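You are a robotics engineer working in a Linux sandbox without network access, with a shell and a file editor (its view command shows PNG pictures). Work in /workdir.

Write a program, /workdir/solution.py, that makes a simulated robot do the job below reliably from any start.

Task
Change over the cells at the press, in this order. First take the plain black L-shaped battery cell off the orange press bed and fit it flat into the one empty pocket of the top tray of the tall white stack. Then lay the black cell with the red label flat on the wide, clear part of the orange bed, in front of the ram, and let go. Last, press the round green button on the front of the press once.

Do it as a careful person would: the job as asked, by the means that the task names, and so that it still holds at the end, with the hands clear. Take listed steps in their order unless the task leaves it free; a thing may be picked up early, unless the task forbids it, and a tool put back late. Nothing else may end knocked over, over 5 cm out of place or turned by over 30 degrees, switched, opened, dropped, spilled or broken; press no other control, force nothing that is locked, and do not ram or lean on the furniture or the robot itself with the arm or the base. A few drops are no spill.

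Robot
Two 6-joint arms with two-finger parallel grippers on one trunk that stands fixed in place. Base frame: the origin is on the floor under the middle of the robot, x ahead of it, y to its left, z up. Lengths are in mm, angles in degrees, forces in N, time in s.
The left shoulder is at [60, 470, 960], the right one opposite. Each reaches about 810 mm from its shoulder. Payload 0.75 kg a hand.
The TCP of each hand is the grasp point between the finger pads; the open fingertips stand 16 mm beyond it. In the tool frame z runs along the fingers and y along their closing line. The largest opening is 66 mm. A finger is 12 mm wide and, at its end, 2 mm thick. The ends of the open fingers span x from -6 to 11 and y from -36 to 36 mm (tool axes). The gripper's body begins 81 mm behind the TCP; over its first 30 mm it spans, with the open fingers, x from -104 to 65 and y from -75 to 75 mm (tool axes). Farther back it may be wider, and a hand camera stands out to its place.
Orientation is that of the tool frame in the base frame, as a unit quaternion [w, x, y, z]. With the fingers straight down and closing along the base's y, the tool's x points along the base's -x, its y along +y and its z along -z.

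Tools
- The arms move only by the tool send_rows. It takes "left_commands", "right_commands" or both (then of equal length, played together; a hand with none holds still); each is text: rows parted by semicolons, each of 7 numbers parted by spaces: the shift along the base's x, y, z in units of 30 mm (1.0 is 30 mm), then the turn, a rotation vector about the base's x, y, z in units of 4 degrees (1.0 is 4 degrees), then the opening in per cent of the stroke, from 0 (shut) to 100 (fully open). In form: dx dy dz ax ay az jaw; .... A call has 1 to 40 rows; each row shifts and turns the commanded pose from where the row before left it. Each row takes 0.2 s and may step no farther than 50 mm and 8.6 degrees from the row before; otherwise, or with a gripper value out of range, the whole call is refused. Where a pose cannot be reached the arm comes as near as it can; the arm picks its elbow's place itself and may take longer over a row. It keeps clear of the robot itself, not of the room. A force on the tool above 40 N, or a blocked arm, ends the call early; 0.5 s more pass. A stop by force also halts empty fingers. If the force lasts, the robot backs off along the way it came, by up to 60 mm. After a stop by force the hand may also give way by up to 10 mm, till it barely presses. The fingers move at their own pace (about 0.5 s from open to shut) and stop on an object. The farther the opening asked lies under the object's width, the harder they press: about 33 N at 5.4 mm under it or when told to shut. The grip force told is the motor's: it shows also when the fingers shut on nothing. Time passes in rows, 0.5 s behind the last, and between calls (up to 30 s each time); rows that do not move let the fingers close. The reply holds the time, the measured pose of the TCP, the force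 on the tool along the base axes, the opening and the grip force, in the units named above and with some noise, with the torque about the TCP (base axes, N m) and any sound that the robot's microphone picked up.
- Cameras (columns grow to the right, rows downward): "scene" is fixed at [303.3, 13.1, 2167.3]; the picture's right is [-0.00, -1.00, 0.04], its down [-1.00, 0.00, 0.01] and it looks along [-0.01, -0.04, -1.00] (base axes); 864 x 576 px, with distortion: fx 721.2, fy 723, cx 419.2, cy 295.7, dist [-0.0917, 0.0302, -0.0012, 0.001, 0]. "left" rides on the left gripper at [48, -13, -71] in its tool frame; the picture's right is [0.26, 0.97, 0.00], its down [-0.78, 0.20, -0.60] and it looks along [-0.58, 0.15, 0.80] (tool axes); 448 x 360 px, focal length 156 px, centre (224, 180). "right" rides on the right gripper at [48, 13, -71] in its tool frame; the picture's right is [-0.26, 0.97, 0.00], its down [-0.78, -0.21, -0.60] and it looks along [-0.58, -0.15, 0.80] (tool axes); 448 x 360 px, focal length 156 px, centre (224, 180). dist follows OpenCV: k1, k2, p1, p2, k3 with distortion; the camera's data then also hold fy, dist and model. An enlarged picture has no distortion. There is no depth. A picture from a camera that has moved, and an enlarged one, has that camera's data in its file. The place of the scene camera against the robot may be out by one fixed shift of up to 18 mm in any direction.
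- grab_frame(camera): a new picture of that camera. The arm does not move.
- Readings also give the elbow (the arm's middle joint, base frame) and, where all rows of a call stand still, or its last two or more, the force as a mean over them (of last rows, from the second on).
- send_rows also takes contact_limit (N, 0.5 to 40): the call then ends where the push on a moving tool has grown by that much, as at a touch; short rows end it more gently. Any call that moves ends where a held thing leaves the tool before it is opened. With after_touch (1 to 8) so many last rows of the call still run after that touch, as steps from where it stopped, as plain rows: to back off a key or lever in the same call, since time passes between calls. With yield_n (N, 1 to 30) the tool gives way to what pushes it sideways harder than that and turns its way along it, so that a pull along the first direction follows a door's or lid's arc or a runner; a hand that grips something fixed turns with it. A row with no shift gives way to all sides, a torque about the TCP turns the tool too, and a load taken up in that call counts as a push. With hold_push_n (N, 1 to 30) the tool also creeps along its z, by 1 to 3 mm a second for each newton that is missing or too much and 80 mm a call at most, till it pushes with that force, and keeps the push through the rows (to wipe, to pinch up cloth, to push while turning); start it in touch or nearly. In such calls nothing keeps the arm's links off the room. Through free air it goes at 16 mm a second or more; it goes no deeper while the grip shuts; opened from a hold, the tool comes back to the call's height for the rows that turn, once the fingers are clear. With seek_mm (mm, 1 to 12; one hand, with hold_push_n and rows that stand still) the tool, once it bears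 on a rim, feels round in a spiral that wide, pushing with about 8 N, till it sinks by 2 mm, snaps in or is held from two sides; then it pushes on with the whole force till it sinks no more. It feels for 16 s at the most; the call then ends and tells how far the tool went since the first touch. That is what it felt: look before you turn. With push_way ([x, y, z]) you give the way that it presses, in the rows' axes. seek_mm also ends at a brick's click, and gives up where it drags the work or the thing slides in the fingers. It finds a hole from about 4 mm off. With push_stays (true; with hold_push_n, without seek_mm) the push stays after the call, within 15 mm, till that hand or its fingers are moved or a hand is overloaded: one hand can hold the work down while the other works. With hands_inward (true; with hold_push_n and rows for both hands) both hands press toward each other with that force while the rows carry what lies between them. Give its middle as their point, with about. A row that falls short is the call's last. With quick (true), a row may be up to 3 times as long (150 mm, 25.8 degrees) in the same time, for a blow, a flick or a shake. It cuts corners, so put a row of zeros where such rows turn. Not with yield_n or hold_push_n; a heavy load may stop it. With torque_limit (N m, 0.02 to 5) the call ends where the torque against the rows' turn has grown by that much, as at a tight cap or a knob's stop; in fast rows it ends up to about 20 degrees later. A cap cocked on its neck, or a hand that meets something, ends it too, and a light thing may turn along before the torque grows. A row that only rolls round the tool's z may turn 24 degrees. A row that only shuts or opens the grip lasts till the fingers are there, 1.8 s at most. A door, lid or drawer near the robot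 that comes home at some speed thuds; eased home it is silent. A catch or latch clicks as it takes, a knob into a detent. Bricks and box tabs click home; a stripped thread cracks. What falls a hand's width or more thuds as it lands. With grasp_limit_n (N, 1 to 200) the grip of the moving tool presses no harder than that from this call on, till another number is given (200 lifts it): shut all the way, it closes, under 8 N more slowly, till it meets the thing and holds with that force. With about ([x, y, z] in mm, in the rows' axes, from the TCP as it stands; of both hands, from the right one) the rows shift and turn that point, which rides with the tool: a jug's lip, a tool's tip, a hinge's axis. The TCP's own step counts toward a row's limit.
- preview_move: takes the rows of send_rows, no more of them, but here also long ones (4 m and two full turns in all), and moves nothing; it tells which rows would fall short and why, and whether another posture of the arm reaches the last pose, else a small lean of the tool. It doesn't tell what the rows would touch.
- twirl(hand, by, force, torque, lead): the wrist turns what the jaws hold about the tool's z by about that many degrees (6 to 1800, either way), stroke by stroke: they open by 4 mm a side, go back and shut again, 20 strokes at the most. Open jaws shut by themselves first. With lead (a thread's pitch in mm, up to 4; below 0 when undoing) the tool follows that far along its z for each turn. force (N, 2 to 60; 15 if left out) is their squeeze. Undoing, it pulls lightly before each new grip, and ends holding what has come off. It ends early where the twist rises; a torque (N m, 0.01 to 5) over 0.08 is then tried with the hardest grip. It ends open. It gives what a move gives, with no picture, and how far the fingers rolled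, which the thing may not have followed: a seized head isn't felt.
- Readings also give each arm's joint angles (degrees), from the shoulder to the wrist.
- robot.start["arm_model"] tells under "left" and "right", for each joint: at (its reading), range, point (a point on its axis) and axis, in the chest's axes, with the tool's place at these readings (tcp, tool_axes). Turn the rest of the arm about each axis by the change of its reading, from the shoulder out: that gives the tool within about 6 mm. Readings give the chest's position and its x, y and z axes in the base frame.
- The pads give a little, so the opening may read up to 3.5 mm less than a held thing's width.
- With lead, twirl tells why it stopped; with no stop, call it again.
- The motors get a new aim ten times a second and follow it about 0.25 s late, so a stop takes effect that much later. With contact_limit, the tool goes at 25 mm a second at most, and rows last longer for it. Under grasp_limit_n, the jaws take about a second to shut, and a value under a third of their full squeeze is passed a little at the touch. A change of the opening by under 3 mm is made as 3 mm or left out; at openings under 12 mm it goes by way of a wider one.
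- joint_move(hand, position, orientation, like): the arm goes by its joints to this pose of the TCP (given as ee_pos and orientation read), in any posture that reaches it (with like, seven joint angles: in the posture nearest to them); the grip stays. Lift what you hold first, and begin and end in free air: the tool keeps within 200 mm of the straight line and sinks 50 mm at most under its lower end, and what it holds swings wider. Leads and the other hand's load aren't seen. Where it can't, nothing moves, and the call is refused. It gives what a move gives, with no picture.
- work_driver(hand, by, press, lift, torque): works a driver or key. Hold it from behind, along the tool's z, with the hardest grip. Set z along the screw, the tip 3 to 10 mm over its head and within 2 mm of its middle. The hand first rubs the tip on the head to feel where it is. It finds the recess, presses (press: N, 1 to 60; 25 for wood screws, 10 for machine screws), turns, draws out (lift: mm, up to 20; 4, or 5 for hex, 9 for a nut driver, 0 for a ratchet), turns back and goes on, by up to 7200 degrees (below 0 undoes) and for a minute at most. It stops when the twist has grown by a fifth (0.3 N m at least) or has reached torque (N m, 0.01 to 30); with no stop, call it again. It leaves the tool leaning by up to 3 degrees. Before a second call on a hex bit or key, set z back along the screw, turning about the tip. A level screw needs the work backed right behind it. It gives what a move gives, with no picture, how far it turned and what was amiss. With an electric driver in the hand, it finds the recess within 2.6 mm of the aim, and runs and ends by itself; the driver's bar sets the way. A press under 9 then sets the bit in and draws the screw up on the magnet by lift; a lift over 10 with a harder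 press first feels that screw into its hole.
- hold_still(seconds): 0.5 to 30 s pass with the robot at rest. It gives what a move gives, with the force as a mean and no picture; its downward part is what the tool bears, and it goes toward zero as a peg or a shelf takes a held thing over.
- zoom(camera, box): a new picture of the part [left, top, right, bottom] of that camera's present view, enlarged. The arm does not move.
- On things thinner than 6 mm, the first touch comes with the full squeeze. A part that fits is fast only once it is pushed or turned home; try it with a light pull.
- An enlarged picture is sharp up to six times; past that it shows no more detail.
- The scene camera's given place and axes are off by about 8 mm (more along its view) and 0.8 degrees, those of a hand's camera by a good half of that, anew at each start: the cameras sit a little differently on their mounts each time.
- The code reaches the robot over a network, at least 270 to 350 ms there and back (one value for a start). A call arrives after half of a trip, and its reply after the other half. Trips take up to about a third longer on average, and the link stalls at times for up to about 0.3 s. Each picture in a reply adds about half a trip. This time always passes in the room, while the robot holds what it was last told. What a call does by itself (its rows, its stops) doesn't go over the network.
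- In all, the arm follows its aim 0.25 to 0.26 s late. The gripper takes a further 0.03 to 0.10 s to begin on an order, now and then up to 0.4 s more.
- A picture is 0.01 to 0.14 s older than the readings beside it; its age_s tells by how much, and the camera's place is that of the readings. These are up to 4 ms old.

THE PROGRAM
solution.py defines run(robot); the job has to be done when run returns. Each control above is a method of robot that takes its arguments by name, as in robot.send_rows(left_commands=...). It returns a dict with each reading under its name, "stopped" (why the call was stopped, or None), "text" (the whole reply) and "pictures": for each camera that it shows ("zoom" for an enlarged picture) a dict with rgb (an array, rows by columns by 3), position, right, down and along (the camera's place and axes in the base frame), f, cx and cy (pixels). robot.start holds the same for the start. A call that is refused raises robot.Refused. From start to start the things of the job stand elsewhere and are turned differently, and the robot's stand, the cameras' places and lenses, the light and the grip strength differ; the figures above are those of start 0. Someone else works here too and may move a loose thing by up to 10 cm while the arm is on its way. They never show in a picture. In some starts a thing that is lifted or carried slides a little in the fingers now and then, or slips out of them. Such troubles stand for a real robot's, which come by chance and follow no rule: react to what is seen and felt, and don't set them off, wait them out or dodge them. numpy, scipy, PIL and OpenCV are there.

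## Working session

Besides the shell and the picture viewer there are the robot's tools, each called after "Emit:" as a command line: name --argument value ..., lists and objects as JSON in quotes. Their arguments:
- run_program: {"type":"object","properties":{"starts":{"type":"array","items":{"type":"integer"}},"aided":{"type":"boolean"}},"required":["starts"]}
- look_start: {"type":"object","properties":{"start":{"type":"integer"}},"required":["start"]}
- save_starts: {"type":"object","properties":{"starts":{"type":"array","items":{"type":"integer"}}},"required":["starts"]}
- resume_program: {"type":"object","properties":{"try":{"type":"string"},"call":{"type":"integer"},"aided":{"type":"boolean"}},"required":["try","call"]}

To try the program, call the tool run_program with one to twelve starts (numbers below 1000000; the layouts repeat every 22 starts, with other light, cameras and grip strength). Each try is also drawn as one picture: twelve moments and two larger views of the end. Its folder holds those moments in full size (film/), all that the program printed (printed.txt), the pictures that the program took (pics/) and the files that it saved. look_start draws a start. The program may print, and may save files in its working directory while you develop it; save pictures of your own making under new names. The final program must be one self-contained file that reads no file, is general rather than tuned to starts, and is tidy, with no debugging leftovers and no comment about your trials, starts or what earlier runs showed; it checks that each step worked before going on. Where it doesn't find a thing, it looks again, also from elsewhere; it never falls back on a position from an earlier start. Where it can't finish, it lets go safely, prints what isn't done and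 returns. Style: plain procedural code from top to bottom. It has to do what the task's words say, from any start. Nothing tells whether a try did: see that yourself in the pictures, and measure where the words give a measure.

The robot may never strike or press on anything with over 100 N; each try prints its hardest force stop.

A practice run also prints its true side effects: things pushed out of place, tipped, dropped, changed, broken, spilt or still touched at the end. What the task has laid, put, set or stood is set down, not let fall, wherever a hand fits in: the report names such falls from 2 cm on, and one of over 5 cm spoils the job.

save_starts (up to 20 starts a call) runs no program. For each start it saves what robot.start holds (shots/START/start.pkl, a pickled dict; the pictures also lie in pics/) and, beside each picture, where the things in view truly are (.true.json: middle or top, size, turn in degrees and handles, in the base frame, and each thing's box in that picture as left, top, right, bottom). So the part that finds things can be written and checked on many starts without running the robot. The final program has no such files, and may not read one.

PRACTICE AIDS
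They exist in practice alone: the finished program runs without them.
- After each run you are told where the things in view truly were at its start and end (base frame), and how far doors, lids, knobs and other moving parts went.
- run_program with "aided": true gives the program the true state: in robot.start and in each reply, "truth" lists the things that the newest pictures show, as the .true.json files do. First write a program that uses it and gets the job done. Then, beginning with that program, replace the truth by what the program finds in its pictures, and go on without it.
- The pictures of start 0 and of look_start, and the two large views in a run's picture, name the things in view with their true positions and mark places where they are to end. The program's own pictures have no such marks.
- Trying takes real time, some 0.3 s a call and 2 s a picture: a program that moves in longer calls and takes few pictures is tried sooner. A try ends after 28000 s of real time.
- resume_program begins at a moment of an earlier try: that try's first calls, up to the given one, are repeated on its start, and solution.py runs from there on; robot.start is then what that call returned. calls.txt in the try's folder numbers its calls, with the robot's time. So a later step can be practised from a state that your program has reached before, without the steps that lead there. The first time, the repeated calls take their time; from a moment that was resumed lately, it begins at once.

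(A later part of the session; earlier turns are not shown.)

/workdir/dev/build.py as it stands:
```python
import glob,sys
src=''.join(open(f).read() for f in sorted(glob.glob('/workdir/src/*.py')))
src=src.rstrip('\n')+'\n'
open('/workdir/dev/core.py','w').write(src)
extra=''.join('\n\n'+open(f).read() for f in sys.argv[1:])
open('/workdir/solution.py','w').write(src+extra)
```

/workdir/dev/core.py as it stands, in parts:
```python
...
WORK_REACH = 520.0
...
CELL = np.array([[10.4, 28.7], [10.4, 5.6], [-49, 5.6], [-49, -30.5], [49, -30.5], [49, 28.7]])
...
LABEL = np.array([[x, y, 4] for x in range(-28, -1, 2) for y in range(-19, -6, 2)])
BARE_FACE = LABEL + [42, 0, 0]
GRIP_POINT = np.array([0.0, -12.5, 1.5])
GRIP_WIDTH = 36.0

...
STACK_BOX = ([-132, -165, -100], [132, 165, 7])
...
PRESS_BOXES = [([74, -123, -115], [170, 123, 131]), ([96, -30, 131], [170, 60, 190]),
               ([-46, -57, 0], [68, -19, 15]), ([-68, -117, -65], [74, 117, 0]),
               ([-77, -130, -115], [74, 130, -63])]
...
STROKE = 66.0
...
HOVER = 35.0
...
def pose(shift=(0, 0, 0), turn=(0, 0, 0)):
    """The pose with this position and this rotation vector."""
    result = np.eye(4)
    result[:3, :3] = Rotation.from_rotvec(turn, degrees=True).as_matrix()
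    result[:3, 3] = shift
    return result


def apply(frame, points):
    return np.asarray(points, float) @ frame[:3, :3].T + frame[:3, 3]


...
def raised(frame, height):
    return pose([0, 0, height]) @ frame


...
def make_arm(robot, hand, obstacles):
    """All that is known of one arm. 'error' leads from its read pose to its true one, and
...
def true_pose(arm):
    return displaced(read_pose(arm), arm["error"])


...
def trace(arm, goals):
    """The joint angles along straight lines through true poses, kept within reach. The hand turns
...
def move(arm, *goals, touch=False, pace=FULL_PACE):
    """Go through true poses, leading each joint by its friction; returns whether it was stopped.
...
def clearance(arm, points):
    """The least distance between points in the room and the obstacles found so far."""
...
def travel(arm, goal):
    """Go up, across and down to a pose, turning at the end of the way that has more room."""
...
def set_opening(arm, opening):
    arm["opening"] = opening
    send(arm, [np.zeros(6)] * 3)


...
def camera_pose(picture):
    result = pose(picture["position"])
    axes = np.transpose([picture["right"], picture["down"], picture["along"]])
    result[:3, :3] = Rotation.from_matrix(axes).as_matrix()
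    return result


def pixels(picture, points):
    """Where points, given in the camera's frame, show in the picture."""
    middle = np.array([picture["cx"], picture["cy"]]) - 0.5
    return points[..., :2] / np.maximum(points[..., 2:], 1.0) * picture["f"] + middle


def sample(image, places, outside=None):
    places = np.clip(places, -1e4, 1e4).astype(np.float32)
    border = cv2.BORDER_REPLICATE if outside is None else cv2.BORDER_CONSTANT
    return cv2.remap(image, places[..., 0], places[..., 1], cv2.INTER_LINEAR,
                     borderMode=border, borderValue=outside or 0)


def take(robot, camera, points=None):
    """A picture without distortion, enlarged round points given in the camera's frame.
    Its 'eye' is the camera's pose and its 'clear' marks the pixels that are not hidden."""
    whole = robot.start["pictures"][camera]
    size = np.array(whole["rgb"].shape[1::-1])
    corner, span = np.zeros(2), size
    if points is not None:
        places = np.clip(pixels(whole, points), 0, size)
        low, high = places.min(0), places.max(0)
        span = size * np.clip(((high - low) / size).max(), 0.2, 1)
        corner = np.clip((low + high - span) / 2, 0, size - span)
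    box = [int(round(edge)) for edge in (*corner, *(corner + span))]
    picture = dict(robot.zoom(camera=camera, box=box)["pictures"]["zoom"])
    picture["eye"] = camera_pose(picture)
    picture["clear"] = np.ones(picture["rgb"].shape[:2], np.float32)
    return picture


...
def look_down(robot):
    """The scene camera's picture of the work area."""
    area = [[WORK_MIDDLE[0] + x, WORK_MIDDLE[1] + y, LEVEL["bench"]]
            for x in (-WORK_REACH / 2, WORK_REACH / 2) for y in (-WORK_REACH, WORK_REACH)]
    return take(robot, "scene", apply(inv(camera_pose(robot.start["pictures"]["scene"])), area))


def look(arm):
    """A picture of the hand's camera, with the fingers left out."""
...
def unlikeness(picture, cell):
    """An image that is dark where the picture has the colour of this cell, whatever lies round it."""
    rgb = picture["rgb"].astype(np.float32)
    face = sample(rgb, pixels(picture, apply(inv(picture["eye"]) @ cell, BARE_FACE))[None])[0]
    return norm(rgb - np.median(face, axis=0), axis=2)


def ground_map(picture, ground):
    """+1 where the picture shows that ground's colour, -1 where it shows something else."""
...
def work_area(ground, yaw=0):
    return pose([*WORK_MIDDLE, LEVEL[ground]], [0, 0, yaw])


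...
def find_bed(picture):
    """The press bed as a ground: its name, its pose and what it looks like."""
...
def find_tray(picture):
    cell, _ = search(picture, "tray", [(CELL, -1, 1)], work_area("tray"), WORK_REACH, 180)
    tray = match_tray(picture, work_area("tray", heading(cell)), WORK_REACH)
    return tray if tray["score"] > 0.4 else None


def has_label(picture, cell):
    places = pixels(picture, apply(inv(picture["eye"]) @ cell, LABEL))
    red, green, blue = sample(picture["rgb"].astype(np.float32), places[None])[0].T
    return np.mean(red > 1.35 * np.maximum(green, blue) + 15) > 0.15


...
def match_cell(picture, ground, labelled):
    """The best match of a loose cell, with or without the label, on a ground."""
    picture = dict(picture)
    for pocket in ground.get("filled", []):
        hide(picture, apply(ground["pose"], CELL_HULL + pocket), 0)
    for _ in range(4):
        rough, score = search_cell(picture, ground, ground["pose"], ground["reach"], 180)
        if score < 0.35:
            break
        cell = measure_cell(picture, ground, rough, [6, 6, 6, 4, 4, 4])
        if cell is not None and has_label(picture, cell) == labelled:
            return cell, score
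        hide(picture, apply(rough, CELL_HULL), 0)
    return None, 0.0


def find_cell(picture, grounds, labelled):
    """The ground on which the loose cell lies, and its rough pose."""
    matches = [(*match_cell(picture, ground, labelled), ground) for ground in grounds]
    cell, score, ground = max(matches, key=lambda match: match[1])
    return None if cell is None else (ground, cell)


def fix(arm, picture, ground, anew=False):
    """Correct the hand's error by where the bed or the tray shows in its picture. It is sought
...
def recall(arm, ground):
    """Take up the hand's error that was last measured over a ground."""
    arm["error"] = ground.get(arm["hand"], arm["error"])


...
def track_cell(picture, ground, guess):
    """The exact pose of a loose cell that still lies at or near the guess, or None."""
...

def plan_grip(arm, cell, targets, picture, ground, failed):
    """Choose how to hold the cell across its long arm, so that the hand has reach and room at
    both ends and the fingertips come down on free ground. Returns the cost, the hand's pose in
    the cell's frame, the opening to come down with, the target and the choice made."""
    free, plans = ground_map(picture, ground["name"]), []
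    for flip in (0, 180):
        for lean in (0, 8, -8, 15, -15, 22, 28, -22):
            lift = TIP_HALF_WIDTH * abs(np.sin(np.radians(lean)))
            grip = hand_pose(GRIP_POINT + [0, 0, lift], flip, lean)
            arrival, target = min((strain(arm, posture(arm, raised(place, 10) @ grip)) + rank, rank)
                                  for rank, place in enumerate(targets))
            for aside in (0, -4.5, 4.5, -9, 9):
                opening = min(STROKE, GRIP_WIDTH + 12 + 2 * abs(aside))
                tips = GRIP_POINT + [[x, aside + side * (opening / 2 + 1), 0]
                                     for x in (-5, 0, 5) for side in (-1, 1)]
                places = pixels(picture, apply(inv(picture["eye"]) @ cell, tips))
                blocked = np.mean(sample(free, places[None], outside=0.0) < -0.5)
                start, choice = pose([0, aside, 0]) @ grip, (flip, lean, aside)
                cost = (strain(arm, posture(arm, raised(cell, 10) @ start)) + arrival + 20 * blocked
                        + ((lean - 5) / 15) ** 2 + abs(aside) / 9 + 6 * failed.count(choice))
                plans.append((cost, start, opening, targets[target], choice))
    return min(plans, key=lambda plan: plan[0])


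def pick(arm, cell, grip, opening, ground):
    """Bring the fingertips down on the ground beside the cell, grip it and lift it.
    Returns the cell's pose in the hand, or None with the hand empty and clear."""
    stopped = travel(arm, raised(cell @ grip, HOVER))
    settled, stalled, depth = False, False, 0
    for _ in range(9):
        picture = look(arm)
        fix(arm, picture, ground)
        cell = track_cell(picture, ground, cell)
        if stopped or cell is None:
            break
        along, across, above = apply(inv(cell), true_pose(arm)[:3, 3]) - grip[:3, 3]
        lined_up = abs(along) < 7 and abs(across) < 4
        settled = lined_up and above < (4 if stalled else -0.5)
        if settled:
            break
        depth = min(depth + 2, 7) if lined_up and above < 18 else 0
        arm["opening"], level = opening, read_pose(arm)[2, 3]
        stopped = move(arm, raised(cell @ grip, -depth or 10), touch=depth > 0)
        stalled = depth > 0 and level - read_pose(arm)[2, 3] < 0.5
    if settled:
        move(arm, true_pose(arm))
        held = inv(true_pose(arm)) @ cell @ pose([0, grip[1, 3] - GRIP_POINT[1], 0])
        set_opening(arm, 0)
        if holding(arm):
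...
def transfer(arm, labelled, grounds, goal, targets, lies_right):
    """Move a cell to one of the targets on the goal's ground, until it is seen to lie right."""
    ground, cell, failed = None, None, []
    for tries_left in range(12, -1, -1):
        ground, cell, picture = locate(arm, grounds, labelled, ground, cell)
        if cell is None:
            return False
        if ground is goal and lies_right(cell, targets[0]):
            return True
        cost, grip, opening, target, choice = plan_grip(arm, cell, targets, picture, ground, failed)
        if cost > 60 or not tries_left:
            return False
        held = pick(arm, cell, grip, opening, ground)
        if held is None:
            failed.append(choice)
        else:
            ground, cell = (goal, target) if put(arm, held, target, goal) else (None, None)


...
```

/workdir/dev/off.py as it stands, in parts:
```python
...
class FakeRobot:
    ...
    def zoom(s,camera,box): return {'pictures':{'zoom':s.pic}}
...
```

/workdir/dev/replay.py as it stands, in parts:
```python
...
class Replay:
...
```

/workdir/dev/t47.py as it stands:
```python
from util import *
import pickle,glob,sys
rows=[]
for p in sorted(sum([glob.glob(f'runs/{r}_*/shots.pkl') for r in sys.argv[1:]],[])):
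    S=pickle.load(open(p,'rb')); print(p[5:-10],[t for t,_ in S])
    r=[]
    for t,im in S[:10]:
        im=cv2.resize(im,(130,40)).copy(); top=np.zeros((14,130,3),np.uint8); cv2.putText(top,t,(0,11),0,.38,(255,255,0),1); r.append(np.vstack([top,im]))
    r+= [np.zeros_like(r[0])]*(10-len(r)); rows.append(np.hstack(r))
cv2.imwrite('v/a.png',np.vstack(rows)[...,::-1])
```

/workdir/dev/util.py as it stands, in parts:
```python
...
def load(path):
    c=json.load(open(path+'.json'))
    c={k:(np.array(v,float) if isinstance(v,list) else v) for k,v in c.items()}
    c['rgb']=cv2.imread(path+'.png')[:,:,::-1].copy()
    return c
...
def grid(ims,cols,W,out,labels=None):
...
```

```bash
cd /workdir; python3 dev/t47.py 060; for s in 21 47 11; do grep POKE runs/060_start$s/trace.txt | sed -n '1,4p;61,62p'; done
```

```text
060_start11 ['1.2/5/6 -0 d2 +0', '1.2/5/2 -1 d1 +1', '3/5/3 -0 d0 +0', '1.2/3.5/3 -2 d3 +1']
060_start21 ['1.2/5/6 -0 d5 +0', '1.2/5/2 -1 d5 +2', '3/5/3 -0 d3 +0', '1.2/3.5/3 -0 d5 +2']
060_start47 ['1.2/5/6 -0 d2 +0', '1.2/5/2 -0 d3 +0', '3/5/3 -0 d4 +0', '1.2/3.5/3 -3 d4 +1']
POKE [ 0.3 -0.9 -0.9] [ 3.7 -1.6 -1.4] [ -9.2 -12.4 6.5] [-2.6 -0.2 0.7]
POKE [ 1.1 -1. -0.3] [ 5.4 -2.3 0.1] [-12.8 -7.7 4. ] [-3.4 -0.8 -0.3]
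POKE [0.2 0. 0.5] [ 4. -2.5 0.4] [-8. 0.4 3. ] [-2.4 -3. -0.9]
POKE [ 0.2 -1.6 -0.1] [ 5.3 -1.3 -0.2] [-9.3 -1.7 2.6] [-2. 0.7 -0.1]
POKE [ 0.6 -0.5 0.5] [ 3.3 -0.8 0.9] [-5.4 -4.2 4.8] [-1.5 -0.6 0.4]
POKE [ 0.1 -0.1 1.1] [ 2.8 -0.1 -0.6] [-5.2 -4.5 0.8] [-1.8 -1.6 -1.6]
POKE [ 0.6 -0.3 0.2] [ 3.9 -1.7 -0.1] [-7.1 -2.6 4.6] [-1.7 -2.1 -0.2]
POKE [-0.8 -0.7 0.4] [ 5.2 -1.9 0.3] [-9.1 -9.4 6.4] [-0.9 -1.2 0.4]
POKE [ 1.5 -0.2 1.2] [ 4.8 -1.8 -0.1] [-7.4 -2.3 3.8] [-2.8 -0.5 -0.1]
POKE [-0.3 -0.1 1.4] [ 4.6 -2.8 0. ] [-7.8 -1.6 4.2] [-1.9 -1.6 0.1]
POKE [-0.1 0.1 0.4] [ 3.5 -2.4 1.6] [-7. -6.5 4.9] [-1.9 -0.6 1.2]
POKE [ 0.7 -0.4 0. ] [ 3.1 -1.3 -0.4] [-6.8 -7.4 5.3] [-2.2 -1.9 -0.1]
POKE [-0.1 -0.9 -0.1] [ 4. -1.6 0.6] [-7.2 -3. 4.1] [-2.3 0.6 0.8]
POKE [1. 0.7 1.1] [ 4.4 -2. 0.8] [-7.2 3.9 1.3] [-2.6 -0. -0.1]
POKE [ 0. -0.1 0. ] [ 5. -2.5 1.1] [-8. -5.1 6. ] [-2.4 -0.6 1.5]
POKE [ 1.1 -0.7 0.7] [ 3.4 -1.8 -1.6] [-9.2 -7.2 0.9] [-3.6 0.4 -2. ]
POKE [-0.3 -1.4 -0.7] [ 5. -3. 0.5] [-7.7 -8.4 5.1] [-2. -0.5 1.3]
POKE [0.3 0.9 0.9] [ 3.2 -2.8 -0.3] [-6.4 -4.8 3.8] [-3.5 -2.3 -0.6]
```

View /workdir/v/a.png

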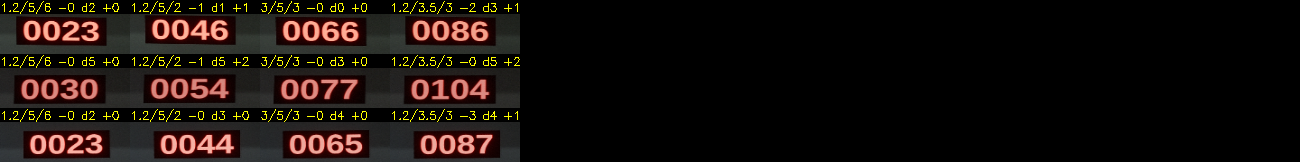

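```bash
cd /workdir; python3 - <<'EOF'
import sys; sys.path.insert(0,'dev')
from util import *
ims=[];lab=[]
for r in ['022_start22','030_start36','032_start39','032_start43','033_start39','037_start54','037_start55','054_start92']:
    im=cv2.imread(f'runs/{r}/film.png')[600:1000,20:620,::-1].copy(); ims.append(im); lab.append(r)
grid(ims,3,520,'v/a.png',lab)
EOF
python3 dev/t26.py 028 029 030 032 033 037 040 041 047 048 049 050 051 052 053 055 | grep SLIP | awk '{print $1,$3,$(NF-7),$(NF-6),$(NF-5),$(NF-4),$(NF-2),$(NF-1),$NF}' | head -60
```

```text
028_start33 l row 15 dt 6.7 [417, 256, 912]
028_start34 l row 6 dt 2.2 [439, 35, 909]
028_start34 r row 22 dt 7.5 [425, 44, 902]
028_start44 r row 5 dt 2.2 [392, -335, 795]
028_start51 l row 6 dt 2.2 [377, -13, 910]
030_start36 l row 9 dt 5.4 [416, 125, 999]
033_start39 r row 15 dt 6.6 [402, -64, 906]
040_start62 r row 19 dt 7.2 [406, 22, 905]
040_start62 r row 5 dt 2.0 [400, -28, 912]
040_start64 r row 7 dt 2.4 [380, -292, 800]
040_start64 r row 4 dt 4.5 [378, -289, 886]
040_start67 r row 5 dt 2.2 [376, -334, 795]
040_start68 r row 7 dt 4.9 [379, -273, 913]
040_start68 r row 20 dt 7.5 [418, 54, 896]
055_start92 r row 21 dt 7.9 [408, -7, 900]
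055_start92 r row 8 dt 5.0 [415, 49, 920]
```

View /workdir/v/a.png

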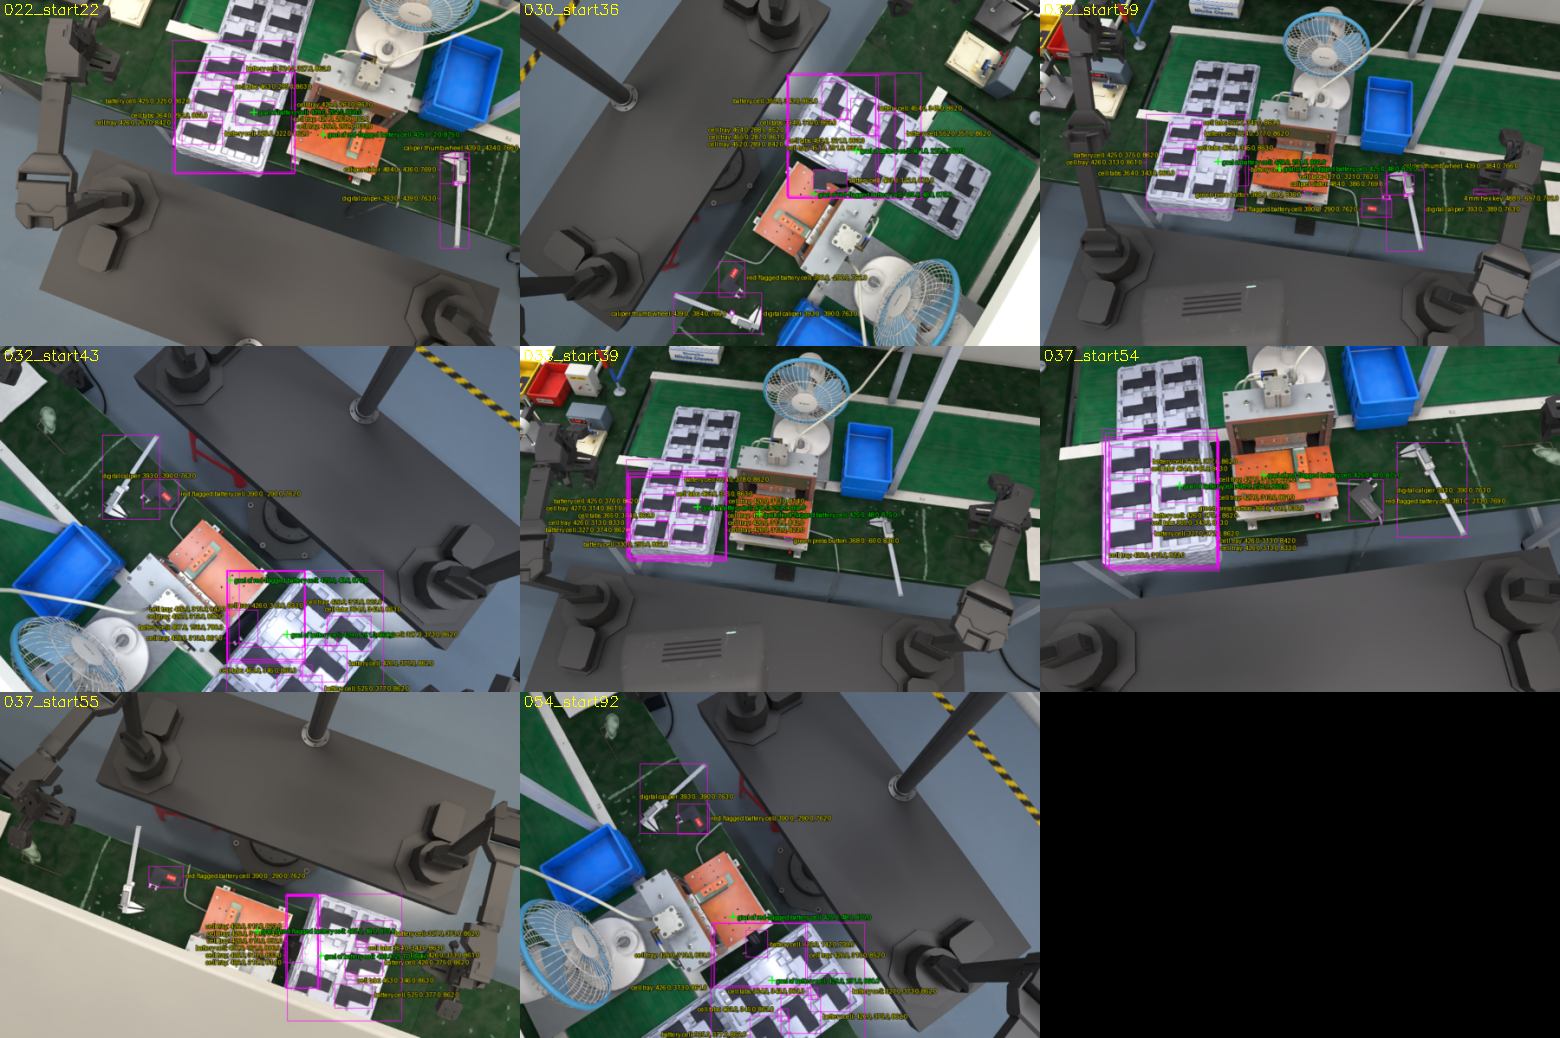

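```bash
cd /workdir; cat > solution.py <<'EOF'
def run(robot):
    print("\n".join(l for l in robot.start.get("text").split("\n") if not l.startswith(("right", "chest"))))
    r = robot.zoom(camera="scene", box=[280, 100, 640, 340])
EOF
python3 - <<'EOF'
import json,glob,numpy as np
for n in (50,53,55,59):
    j=json.load(open(f'/workdir/runs/054_start92/pics/{n:03d}_zoom.json')); print(n,{k:np.round(j[k],2).tolist() for k in ('position','right','down','along')})
EOF
```

```text
50 {'position': [415.0, 204.2, 1025.7], 'right': [0.36, 0.93, -0.07], 'down': [0.6, -0.18, 0.78], 'along': [0.71, -0.32, -0.62]}
53 {'position': [501.1, 176.5, 982.1], 'right': [0.26, -0.96, 0.03], 'down': [-0.95, -0.25, 0.21], 'along': [-0.19, -0.08, -0.98]}
55 {'position': [508.8, 174.2, 974.2], 'right': [0.22, -0.97, 0.04], 'down': [-0.96, -0.21, 0.2], 'along': [-0.19, -0.08, -0.98]}
59 {'position': [509.9, 175.4, 999.8], 'right': [0.22, -0.98, 0.01], 'down': [-0.95, -0.21, 0.22], 'along': [-0.22, -0.06, -0.97]}
```

Emit:
resume_program --try "054_start92" --call 39 --aided true

```text
start 92: the program ran to its end; ended at 109 s after 1 calls; force stops 1, the hardest at 40 N; side effects: none; picture: runs/061_start92/film.png
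truly, at the start (base frame, mm): battery cell middle [424.0, 65.0, 877.0], turned -49.0 degrees; top tray middle right pocket top [429.0, 251.0, 860.0], turned -89.0 degrees; red-flagged battery cell middle [390.0, -290.0, 762.0], turned -90.0 degrees; orange press bed top [425.0, 48.0, 875.0], turned -90.0 degrees; green press button middle [368.0, -60.0, 836.0], slid to -0.0 (shut 0.0, open 3.0); cell tabs middle [368.0, 219.0, 863.0], turned to 12.7 degrees (shut 0.0, open 20.0); battery cell middle [330.0, 249.0, 862.0], turned -89.0 degrees; cell tabs middle [472.0, 66.0, 878.0], turned to 18.0 degrees (shut 0.0, open 20.0); cell tabs middle [364.0, 343.0, 863.0], turned to 17.4 degrees (shut 0.0, open 20.0); cell tray middle [426.0, 313.0, 861.0], turned -89.0 degrees; cell tray middle [426.0, 313.0, 852.0], turned -89.0 degrees; press ram middle [529.0, 0.0, 931.0], slid to 0.0 (shut 0.0, open 10.0); battery cell middle [327.0, 372.0, 862.0], turned -89.0 degrees; cell tray middle [426.0, 313.0, 842.0], turned -89.0 degrees; battery cell middle [528.0, 253.0, 862.0], turned -89.0 degrees; cell tray middle [426.0, 313.0, 833.0], turned -89.0 degrees
truly, at the end (base frame, mm): battery cell middle [432.0, 142.0, 799.0], turned 90.0 degrees; top tray middle right pocket top [429.0, 251.0, 860.0], turned -89.0 degrees; red-flagged battery cell middle [390.0, -290.0, 762.0], turned -90.0 degrees; orange press bed top [425.0, 48.0, 875.0], turned -90.0 degrees; green press button middle [368.0, -60.0, 836.0], slid to -0.0 (shut 0.0, open 3.0); battery cell middle [527.0, 253.0, 862.0], turned -89.0 degrees; cell tabs middle [565.0, 223.0, 863.0], turned to 16.5 degrees (shut 0.0, open 20.0); cell tabs middle [368.0, 219.0, 863.0], turned to 12.7 degrees (shut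 0.0, open 20.0); cell tray middle [426.0, 313.0, 861.0], turned -89.0 degrees; cell tray middle [426.0, 313.0, 852.0], turned -89.0 degrees; cell tray middle [426.0, 313.0, 842.0], turned -89.0 degrees; cell tray middle [426.0, 313.0, 833.0], turned -89.0 degrees; press ram middle [529.0, 0.0, 931.0], slid to 0.0 (shut 0.0, open 10.0); cell tray middle [426.0, 313.0, 823.0], turned -89.0 degrees; cell tray middle [426.0, 313.0, 814.0], turned -89.0 degrees; cell tabs middle [463.0, 345.0, 863.0], turned to 17.4 degrees (shut 0.0, open 20.0)
truly, parts that move: green press button slides from 0 (shut) to 3 (open) mm: -0 at the start, -0 to -0 on the way, -0 at the end; cell tabs turns from 0 (shut) to 20 (open) degrees: 12.7 at the start, 12.7 to 12.7 on the way, 12.7 at the end; cell tabs turns from 0 (shut) to 20 (open) degrees: 18 at the start, 18 to 18 on the way, 18 at the end; cell tabs turns from 0 (shut) to 20 (open) degrees: 17.4 at the start, 17.4 to 17.4 on the way, 17.4 at the end; press ram slides from 0 (shut) to 10 (open) mm: 0 at the start, 0 to 0 on the way, 0 at the end; press power switch turns from -22 (shut) to 22 (open) degrees: 22 at the start, 22 to 22 on the way, 22 at the end; cell tabs turns from 0 (shut) to 20 (open) degrees: 17.4 at the start, 17.4 to 17.4 on the way, 17.4 at the end; cell tabs turns from 0 (shut) to 20 (open) degrees: 16.5 at the start, 16.5 to 16.5 on the way, 16.5 at the end
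clock: 107.9
left_ee_pos: [494.0, 167.2, 889.1]
left_orientation: [-0.035, 0.976, -0.012, 0.214]
left_contact_force: [0.7, -0.9, 5.0]
left_moment: [-0.86, -0.35, -0.55]
left_grip_width: 55.4
left_gripper_force: 0.1
left_joint angles: [42.0, 29.1, 0.0, 85.1, -24.6, 51.9, -126.5]
left_elbow: [207.0, 337.0, 1192.9]
left joints allow a turn about the tool's z of: [50.0, -300.0]
stops so far: 1, the hardest at 40 N
stopped in row 5 (left hand): the force on the tool passed its limit at 40 N (the readings are from after the stop); the commanded pose is now the measured one
```

```bash
cd /workdir; cat dev/util.py | head -60; cat > dev/t48.py <<'EOF'
from util import *
import json,pickle,sys
from scipy.spatial.transform import Rotation
np.set_printoptions(precision=1,suppress=True,linewidth=200)
G={}; exec(open('dev/core.py').read()+open('dev/wrap.py').read(),G); globals().update({k:v for k,v in G.items() if k[0]!='_' and k not in('run',)})
start,log=pickle.load(open('runs/055_start92/log.pkl','rb'))
def pic(n):
    j=json.load(open(f'runs/054_start92/pics/{n:03d}_zoom.json')); j['rgb']=cv2.imread(f'runs/054_start92/pics/{n:03d}_zoom.png')[...,::-1].copy(); return j
class R:
    def zoom(s,**k): return {'pictures':{'zoom':s.p}}
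r=R(); r.start=start
obst=[]; arm=make_arm(r,'left',obst); m0=arm['mount'].copy()
def at(n,w=66):
    r.p=pic(n); t=camera_pose(r.p)@inv(m0)
    arm['reply']=dict(start,left_ee_pos=t[:3,3],left_orientation=np.roll(Rotation.from_matrix(t[:3,:3]).as_quat(),1),left_grip_width=w)
r.p=pic(5); bed=find_bed(look_down(r)); rough=find_tray(look_down(r)); obst+=[(bed['pose'],*b) for b in PRESS_BOXES]
G['travel']=lambda *a:None
at(9); tray=G['visit_tray'](arm,rough); obst.append((tray['pose'],*STACK_BOX))
at(15); G['calibrate_camera'](arm,tray,np.zeros(3)+400) if False else None
at(12); G['calibrate_camera'](arm,tray,np.zeros(3)+400)
bench={"name": "bench", "pose": work_area("bench"), "reach": WORK_REACH}
ims=[]
def draw(p,c):
    im=cv2.resize(p['rgb'],None,fx=2,fy=2)
    if c is not None:
        u=pixels(p,apply(inv(p['eye'])@c,np.c_[CELL,[3]*6])); cv2.polylines(im,[(u*2).astype(np.int32)],True,(0,255,0),1)
    ims.append(im)
G['_OUT'].clear()
at(47); p=look(arm); g,c=find_cell(p,[bed,tray,bench],False); draw(p,c); G['_say']('found',g['name'])
at(50); recall(arm,g); p=look(arm); G['fix'](arm,p,g,anew=True); c,_=G['match_cell'](p,g,False); draw(p,c)
pocket=tray['pose']@pose(tray['pocket']); G['plan_grip'](arm,c,[pocket],p,g,[])
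for n,w in((53,66),(55,55)):
    at(n,w); p=look(arm); G['fix'](arm,p,g); c=track_cell(p,g,c); draw(p,c)
    if c is None: break
print('\n'.join(G['_OUT'])); print(G['_p'](bed['pose']),G['_p'](tray['pose']))
grid(ims,2,700,'v/a.png',[47,50,53,55][:len(ims)])
EOF
python3 dev/t48.py
```

```text
import cv2,json,numpy as np
from scipy.spatial.transform import Rotation as Rot
def load(path):
    c=json.load(open(path+'.json'))
    c={k:(np.array(v,float) if isinstance(v,list) else v) for k,v in c.items()}
    c['rgb']=cv2.imread(path+'.png')[:,:,::-1].copy()
    return c
def proj(c,P):
    d=np.asarray(P,float)-c['position']
    x,y,z=d@c['right'],d@c['down'],d@c['along']
    x=x/z;y=y/z
    if 'dist' in c:
        k1,k2,p1,p2,k3=c['dist']; r=x*x+y*y; g=1+k1*r+k2*r*r+k3*r**3
        x,y=x*g+2*p1*x*y+p2*(r+2*x*x),y*g+p1*(r+2*y*y)+2*p2*x*y
    return np.stack([c['cx']+c['f']*x,c['cy']+c.get('fy',c['f'])*y],-1)
def rect(c,ctr,yaw,hx,hy,s,grid=10):
    # image right = local x, up = local y
    u=np.arange(-hx,hx,1/s);v=np.arange(hy,-hy,-1/s)
    U,V=np.meshgrid(u,v);a=np.radians(yaw)
    P=np.stack([ctr[0]+U*np.cos(a)-V*np.sin(a),ctr[1]+U*np.sin(a)+V*np.cos(a),0*U+ctr[2]],-1)
    m=(proj(c,P)-.5).astype(np.float32)
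    im=cv2.remap(c['rgb'][:,:,::-1],m[...,0],m[...,1],cv2.INTER_CUBIC)
    return im
def ticks(im,hx,hy,s,grid=10):
    im=im.copy()
    for x in range(-int(hx//grid)*grid,int(hx)+1,grid):
        px=int((x+hx)*s); cv2.putText(im,str(x),(px-8,12),0,.35,(0,0,255),1)
        for y in range(-int(hy//grid)*grid,int(hy)+1,grid):
            py=int((hy-y)*s); cv2.circle(im,(px,py),1,(0,0,255),-1)
    for y in range(-int(hy//grid)*grid,int(hy)+1,grid):
        cv2.putText(im,str(y),(0,int((hy-y)*s)+4),0,.35,(0,0,255),1)
    return im
import pickle,glob
def getlog(run): return pickle.load(open(glob.glob(f'runs/{run}/**/log.pkl',recursive=True)[0],'rb'))
def grid(ims,cols,W,out,labels=None):
    o=[]
    for k,im in enumerate(ims):
        s=W/im.shape[1]
        im=cv2.resize(np.ascontiguousarray(im[:,:,::-1]),(W,int(im.shape[0]*s)),interpolation=cv2.INTER_AREA if s<1 else cv2.INTER_CUBIC)
        cv2.putText(im,str(labels[k] if labels else k),(3,14),0,.5,(0,255,255),1); o.append(im)
    H=max(i.shape[0] for i in o)
    o=[cv2.copyMakeBorder(i,0,H-i.shape[0],0,0,cv2.BORDER_CONSTANT) for i in o]
    while len(o)%cols:o.append(np.zeros_like(o[0]))
    cv2.imwrite(out,np.vstack([np.hstack(o[k:k+cols]) for k in range(0,len(o),cols)]))
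  0 measure_cell (None, '0.43/43')
  0 measure_cell (None, '0.43/36')
  0 measure_cell (None, '0.21/17')
  0 measure_cell (None, '0.22/20')
  0 match_cell ('bed', None, 0.0)
  0 measure_cell (array([497.8, 160.5, 847.7,  -0.3,  -4.2,   2. ]), '0.71/71')
  0 match_cell ('tray', array([497.8, 160.5, 847.7,  -0.3,  -4.2,   2. ]), 0.4)
  0 measure_cell (None, '0.61/61')
  0 measure_cell (None, '0.60/60')
  0 measure_cell (None, '0.39/39')
  0 measure_cell (array([ 384.3, -287.8,  758.6,  -91.2,    1.3,    0. ]), '1.00/51')
  0 match_cell ('bench', None, 0.0)
found tray
  0 fix ('tray', True, array([-4.1,  4.1,  1.8,  0.1,  0.5, -0.3]), '0.92/118')
  0 measure_cell (array([490.6, 180.1, 847.9,   1.4,  -4.3,  -4.4]), '0.73/73')
  0 match_cell ('tray', array([490.6, 180.1, 847.9,   1.4,  -4.3,  -4.4]), 0.49)
  0 plan_grip (np.float64(4.4), 57.0, array([424.1, 256. , 860. , -89. ,   0. ,   0. ]), (180, -22, 4.5))
  0 fix ('tray', True, array([-6.6,  2.3,  3.7, -0.6, -0.7, -0.1]), '0.81/143')
  0 measure_cell (None, '0.48/48')
  0 measure_cell (array([510.8, 179. , 857.2,   0.7,  -4.5,  -1.5]), '0.73/73')
  0 fix ('tray', True, array([-7.3,  2.3,  4.4, -1. , -1.3, -0.2]), '0.64/101')
  0 measure_cell (array([513.6, 178. , 855.6,   0.8,  -5.3,  -1.8]), '0.74/74')
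[426.   0. 875.  -0.   0.   0.] [423. 318. 860. -89.   0.   0.]
```

View /workdir/v/a.png

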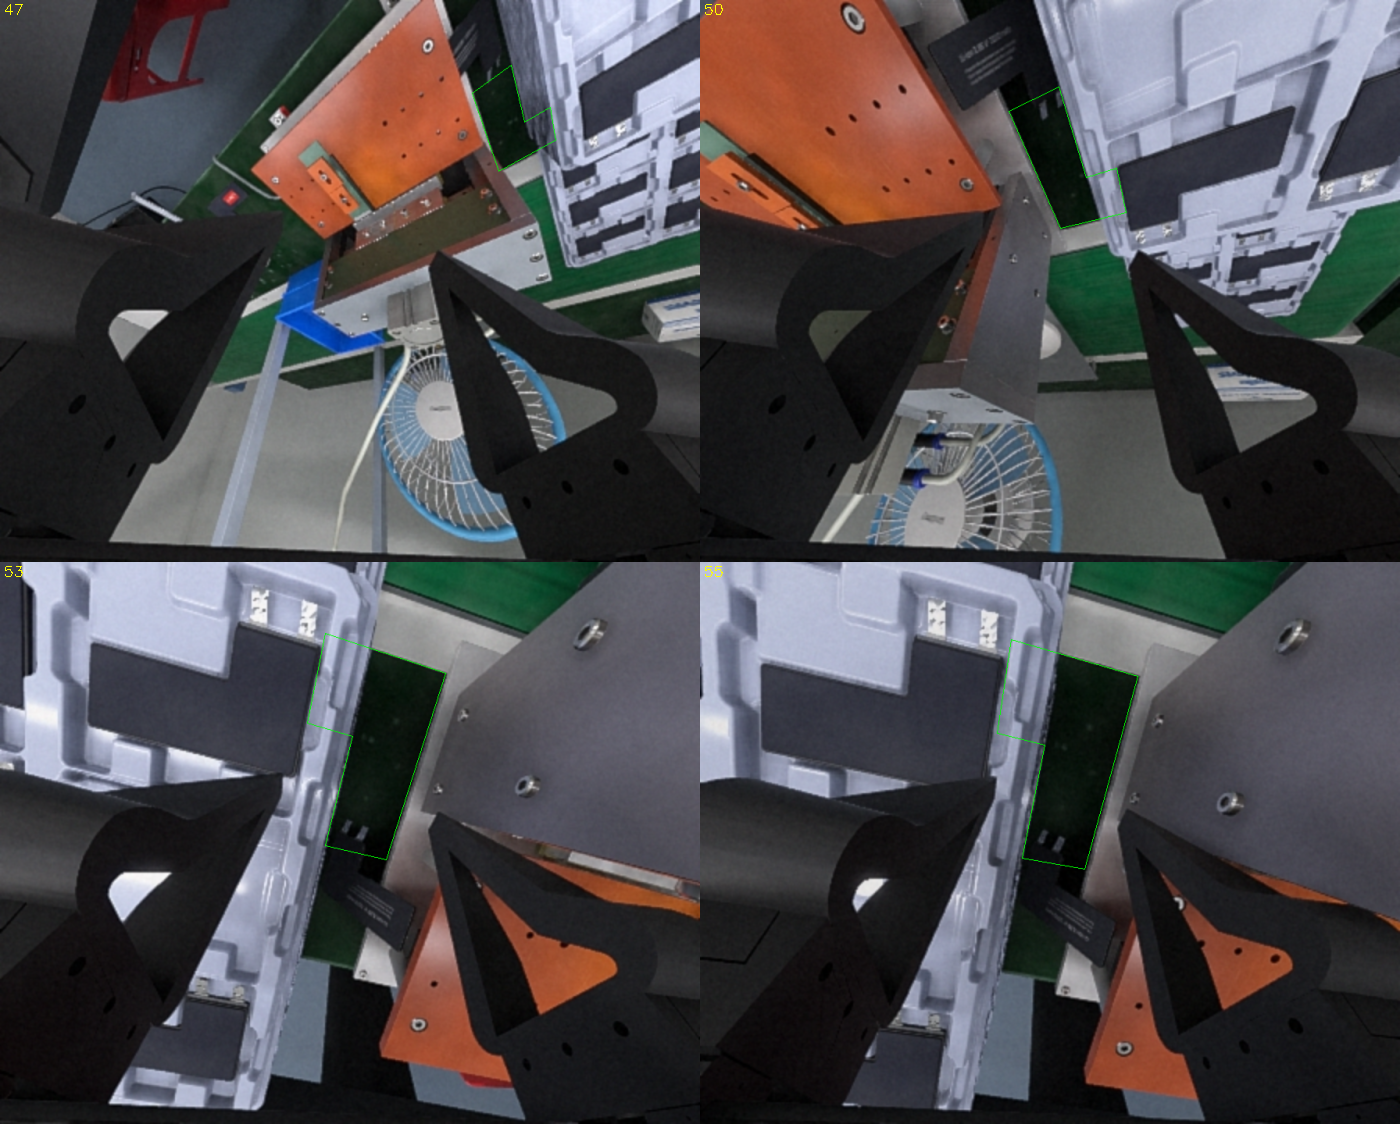

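```bash
cd /workdir; cat > dev/t49.py <<'EOF'
# score and share of accepted match_cell results in all traces
import glob,re,numpy as np
rows=[]
for p in sorted(glob.glob('runs/0*/trace.txt')):
    if int(p[5:8])<28: continue
    L=open(p).read().split('\n')
    for i,l in enumerate(L):
        w=l.split()
        if len(w)>3 and w[1]=='match_cell' and w[3]!='None':
            sh=L[i-1].split()[-1]; rows.append((float(sh.split('/')[0]),float(w[-1]),p[5:-10],l,sh))
print(len(rows),np.percentile([r[0] for r in rows],[1,3,10,50]),np.percentile([r[1] for r in rows],[1,3,10,50]))
for r in sorted(rows):
    if r[0]<0.86 or r[1]<0.52: print(r[2],r[3],r[4])
EOF
python3 dev/t49.py
```

```text
212 [0.7211 0.74   0.9    1.    ] [0.4311 0.48   0.613  0.84  ]
028_start45  10 match_cell tray [525.4 128.4 858.9 -0.1 0.9 -0.6] 0.44 0.71/46
031_start45  10 match_cell tray [525.4 128.4 858.9 -0.1 0.9 -0.6] 0.44 0.71/46
030_start36 145 match_cell tray [413.2 169.3 855. -83.1 1.4 2.3] 0.61 0.72/72
040_start67  10 match_cell tray [ 345. 102.5 861.7 -179.1 1.8 -2.5] 0.4 0.73/51
029_start30  30 match_cell tray [509.2 175.2 847.2 2.7 -4.9 -4.4] 0.48 0.73/73
047_start80  10 match_cell bench [ 507.2 -379.8 756.5 12.  2.8 -4.2] 0.64 0.73/73
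040_start62  10 match_cell tray [459.6 142.6 856.7 -0.1 0.3 7. ] 0.43 0.74/74
028_start30  10 match_cell tray [ 537.4 152.2 855.5 -179.5 -2.8 10.4] 0.51 0.74/74
029_start30  10 match_cell tray [ 537.4 152.2 855.5 -179.5 -2.8 10.3] 0.51 0.74/74
029_start30  28 match_cell tray [ 537.4 152.2 855.5 -179.5 -2.8 10.4] 0.53 0.74/74
030_start36 356 match_cell tray [447.2 161.7 856.1 -95.2 -0.6 2. ] 0.61 0.75/75
028_start34  83 match_cell bed [445. 21.6 872.7 -90.1 4.4 0.9] 0.68 0.78/78
028_start34  86 match_cell bed [444.1 22.8 874.4 -90.7 0.4 2.2] 0.72 0.78/78
031_start45 208 match_cell bed [432.8 -76.2 876.1 -89.1 -5. -6.9] 0.57 0.79/79
040_start62  62 match_cell bed [409.5 -28.6 869.8 -93.3 0.3 10.6] 0.68 0.79/79
030_start36 358 match_cell tray [410.1 183.2 867.3 -98.7 2.1 2.8] 0.61 0.80/80
040_start62  64 match_cell bed [412.5 -27.6 878.8 -92.7 0.5 9.2] 0.65 0.80/80
031_start45 210 match_cell bed [426.7 -79.3 887.4 -85.8 2.3 -14. ] 0.59 0.81/81
030_start36  54 match_cell tray [400.8 223.2 857.5 -88.4 1. 1.2] 0.9 0.85/85
030_start36 375 match_cell tray [335.9 192.5 857.5 -86.2 0.3 4.3] 0.48 0.91/43
030_start36 381 match_cell tray [335.9 192.5 857.4 -86.3 0.4 4.3] 0.48 0.91/43
030_start36 387 match_cell tray [336. 192.5 857.5 -86.3 0.2 4.3] 0.49 0.91/43
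030_start36 240 match_cell tray [332.6 197.6 857.1 -85.7 1.7 4.3] 0.44 0.98/43
030_start36 126 match_cell tray [324.2 202.2 858.5 -86.6 -0.1 3.4] 0.35 1.00/33
```

```bash
cd /workdir; cat > dev/t50.py <<'EOF'
import sys,glob,pickle
sys.path.insert(0,'/workdir/dev')
from replay import *
from multiprocessing import Pool
SHORT=np.array([[x,y,4] for x in range(15,46,5) for y in range(9,26,4)])
def one(run):
    out=[]
    G={'__name__':'sol'};src=f'/workdir/runs/{run}/solution.py'
    exec(compile(open(src).read(),src,'exec'),G)
    old=G['match_cell']
    def mc(p,g,*a):
        c,s=old(p,g,*a)
        if c is not None:
            pl=G['pixels'](p,G['apply'](np.linalg.inv(p['eye'])@c,SHORT))
            v=G['sample'](G['ground_map'](p,g['name']),pl[None],outside=0.)
            out.append((round(float(v.mean()),2),run,len(G['_LOG']),g['name'],c[:3,3].round().tolist(),round(s,2)))
        return c,s
    G['match_cell']=mc
    try:G['run'](Replay(run))
    except End:pass
    return out
runs=[p.split('/')[1] for p in sorted(glob.glob('runs/0*/log.pkl')) if p[5:8] in('028','029','030','031','033','040','047','053','055')]
with Pool(4) as P: R=sum(P.map(one,runs),[])
print(len(R),np.percentile([r[0] for r in R],[50,75,90]))
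for r in sorted(R)[-22:]: print(*r)
EOF
nproc; time python3 dev/t50.py
```

```text
2
Done.
Not done: the red-label cell and the button, as the cell could not be laid on the bed.
Done.
Done.
Done.
Done.
Done.
Done.
Done.
Done.
Done.
Done.
Done.
Done.
Done.
Done.
Done.
Done.
Done.
Done.
Done.
Done.
Done.
Done.
Done.
Done.
Done.
Done.
Done.
Done.
Done.
Done.
Done.
159 [-1. -1. -1.]
-1.0 055_start92 45 bench [389.0, -289.0, 758.0] 0.85
-1.0 055_start92 47 bench [390.0, -287.0, 758.0] 0.87
-1.0 055_start92 54 bench [369.0, -336.0, 758.0] 0.86
-1.0 055_start92 72 bed [432.0, -57.0, 870.0] 0.69
-1.0 055_start92 74 bed [436.0, -55.0, 876.0] 0.6
-1.0 055_start92 107 bed [428.0, 38.0, 870.0] 0.69
-1.0 055_start92 110 bed [431.0, 37.0, 870.0] 0.7
-0.99 028_start30 10 tray [537.0, 152.0, 856.0] 0.51
-0.99 028_start44 12 bed [435.0, 18.0, 874.0] 0.87
-0.99 040_start64 50 bench [393.0, -300.0, 760.0] 0.8
-0.99 040_start64 84 bench [396.0, -293.0, 759.0] 0.8
-0.99 040_start66 13 bed [438.0, 3.0, 872.0] 0.85
-0.99 040_start68 12 bed [416.0, 51.0, 870.0] 0.83
-0.99 040_start69 10 bed [412.0, 28.0, 870.0] 0.79
-0.99 040_start69 12 bed [408.0, 25.0, 873.0] 0.84
-0.99 040_start70 12 bed [459.0, 64.0, 873.0] 0.87
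-0.99 040_start73 13 bed [392.0, 11.0, 872.0] 0.83
-0.9 040_start67 10 tray [345.0, 103.0, 862.0] 0.4
-0.78 047_start80 10 bench [507.0, -380.0, 756.0] 0.64
-0.66 040_start62 10 tray [460.0, 143.0, 857.0] 0.43
0.24 028_start45 10 tray [525.0, 128.0, 859.0] 0.44
0.24 031_start45 10 tray [525.0, 128.0, 859.0] 0.44
real	1m52.084s
user	3m21.990s
sys	0m8.424s
```

```bash
cd /workdir; ls src; python3 - <<'EOF'
import glob
def sub(old,new):
    hits=[f for f in glob.glob('src/*.py') if old in open(f).read()]
    assert len(hits)==1,(old,hits)
    s=open(hits[0]).read(); assert s.count(old)==1,old
    open(hits[0],'w').write(s.replace(old,new))
sub('''BARE_FACE = LABEL + [42, 0, 0]
''','''BARE_FACE = LABEL + [42, 0, 0]
SHORT_ARM = LABEL + [45, 30, 0]
''')
sub('''def take(robot, camera, points=None):''','''def probe(picture, image, frame, points):
    """What an image of the picture holds at points given in a frame; 0 outside the picture."""
    return sample(image, pixels(picture, apply(inv(picture["eye"]) @ frame, points))[None], 0.0)[0]


def take(robot, camera, points=None):''')
sub('''    face = sample(rgb, pixels(picture, apply(inv(picture["eye"]) @ cell, BARE_FACE))[None])[0]
    return norm(rgb - np.median(face, axis=0), axis=2)''','''    return norm(rgb - np.median(probe(picture, rgb, cell, BARE_FACE), axis=0), axis=2)''')
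sub('''    places = pixels(picture, apply(inv(picture["eye"]) @ cell, LABEL))
    red, green, blue = sample(picture["rgb"].astype(np.float32), places[None])[0].T
''','''    red, green, blue = probe(picture, picture["rgb"].astype(np.float32), cell, LABEL).T
''')
sub('''    """The best match of a loose cell, with or without the label, on a ground."""
    picture = dict(picture)
''','''    """The best match of a loose cell, with or without the label, on a ground.
    A dark strip is no cell: the ground then shows where the short arm should be."""
    picture, bare = dict(picture), ground_map(picture, ground["name"])
''')
sub('''        if cell is not None and has_label(picture, cell) == labelled:
            return cell, score
''','''        if (cell is not None and has_label(picture, cell) == labelled
                and np.mean(probe(picture, bare, cell, SHORT_ARM) > 0) < 0.2):
            return cell, score
''')
sub('''def plan_grip(arm, cell, targets, picture, ground, failed):''','''def fingertips(aside, opening):
    """Where the fingertips come down, in the cell's frame, with the hand this far off the middle."""
    return GRIP_POINT + [[x, aside + side * (opening / 2 + 1), 0] for x in (-5, 0, 5) for side in (-1, 1)]


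def obstructed(arm, cell, tips):
    return clearance(arm, apply(raised(cell, 8), tips)) < 2


def plan_grip(arm, cell, targets, picture, ground, failed):''')
sub('''                tips = GRIP_POINT + [[x, aside + side * (opening / 2 + 1), 0]
                                     for x in (-5, 0, 5) for side in (-1, 1)]
                places = pixels(picture, apply(inv(picture["eye"]) @ cell, tips))
                blocked = np.mean(sample(free, places[None], outside=0.0) < -0.5)
''','''                tips = fingertips(aside, opening)
                blocked = np.mean(probe(picture, free, cell, tips) < -0.5)
                blocked += ground["name"] == "bed" and obstructed(arm, cell, tips)
''')
sub('''def pick(arm, cell, grip, opening, ground):''','''def make_room(arm, cell, grip, ground):
    """Slide a cell away from the bar on the bed if a fingertip has no room between them,
    by pressing the shut fingertips on its face. Returns whether that was needed."""
    tips = fingertips(0, GRIP_WIDTH + 12)
    slides = [slide for slide in (0, 10, -10, 20, -20) if not obstructed(arm, cell, tips + [0, slide, 0])]
    if ground["name"] != "bed" or not slides or slides[0] == 0:
        return False
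    grip = pose([0, GRIP_POINT[1] - grip[1, 3], 0]) @ grip
    travel(arm, raised(cell @ grip, HOVER))
    fix(arm, look(arm), ground)
    arm["opening"] = 0
    if not move(arm, raised(cell @ grip, 12)) and not move(arm, raised(cell @ grip, -3), touch=True):
        move(arm, raised(cell @ pose([0, slides[0] + 6 * np.sign(slides[0]), 0]) @ grip, -3), touch=True)
    move(arm, raised(true_pose(arm), HOVER))
    set_opening(arm, STROKE)
    return True


def pick(arm, cell, grip, opening, ground):''')
sub('''        if settled:
            break
        depth =''','''        if settled or (stalled and above + depth > 12):
            break
        depth =''')
sub('''        held = pick(arm, cell, grip, opening, ground)
''','''        if tries_left % 3 == 0 and make_room(arm, cell, grip, ground):
            continue
        held = pick(arm, cell, grip, opening, ground)
''')
EOF
python3 dev/build.py dev/wrap.py; python3 dev/t48.py 2>&1 | tail -12
```

```text
10_head.py
20_arm.py
30_vis.py
40_find.py
50_do.py
60_button.py
70_run.py
Traceback (most recent call last):
  File "/workdir/dev/t48.py", line 31, in <module>
    pocket=tray['pose']@pose(tray['pocket']); G['plan_grip'](arm,c,[pocket],p,g,[])
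                                              ~~~~~~~~~~~~~~^^^^^^^^^^^^^^^^^^^^^^^
  File "<string>", line 1073, in f
  File "<string>", line 785, in plan_grip
  File "<string>", line 373, in probe
ValueError: matmul: Input operand 1 does not have enough dimensions (has 0, gufunc core with signature (n?,k),(k,m?)->(n?,m?) requires 1)
```

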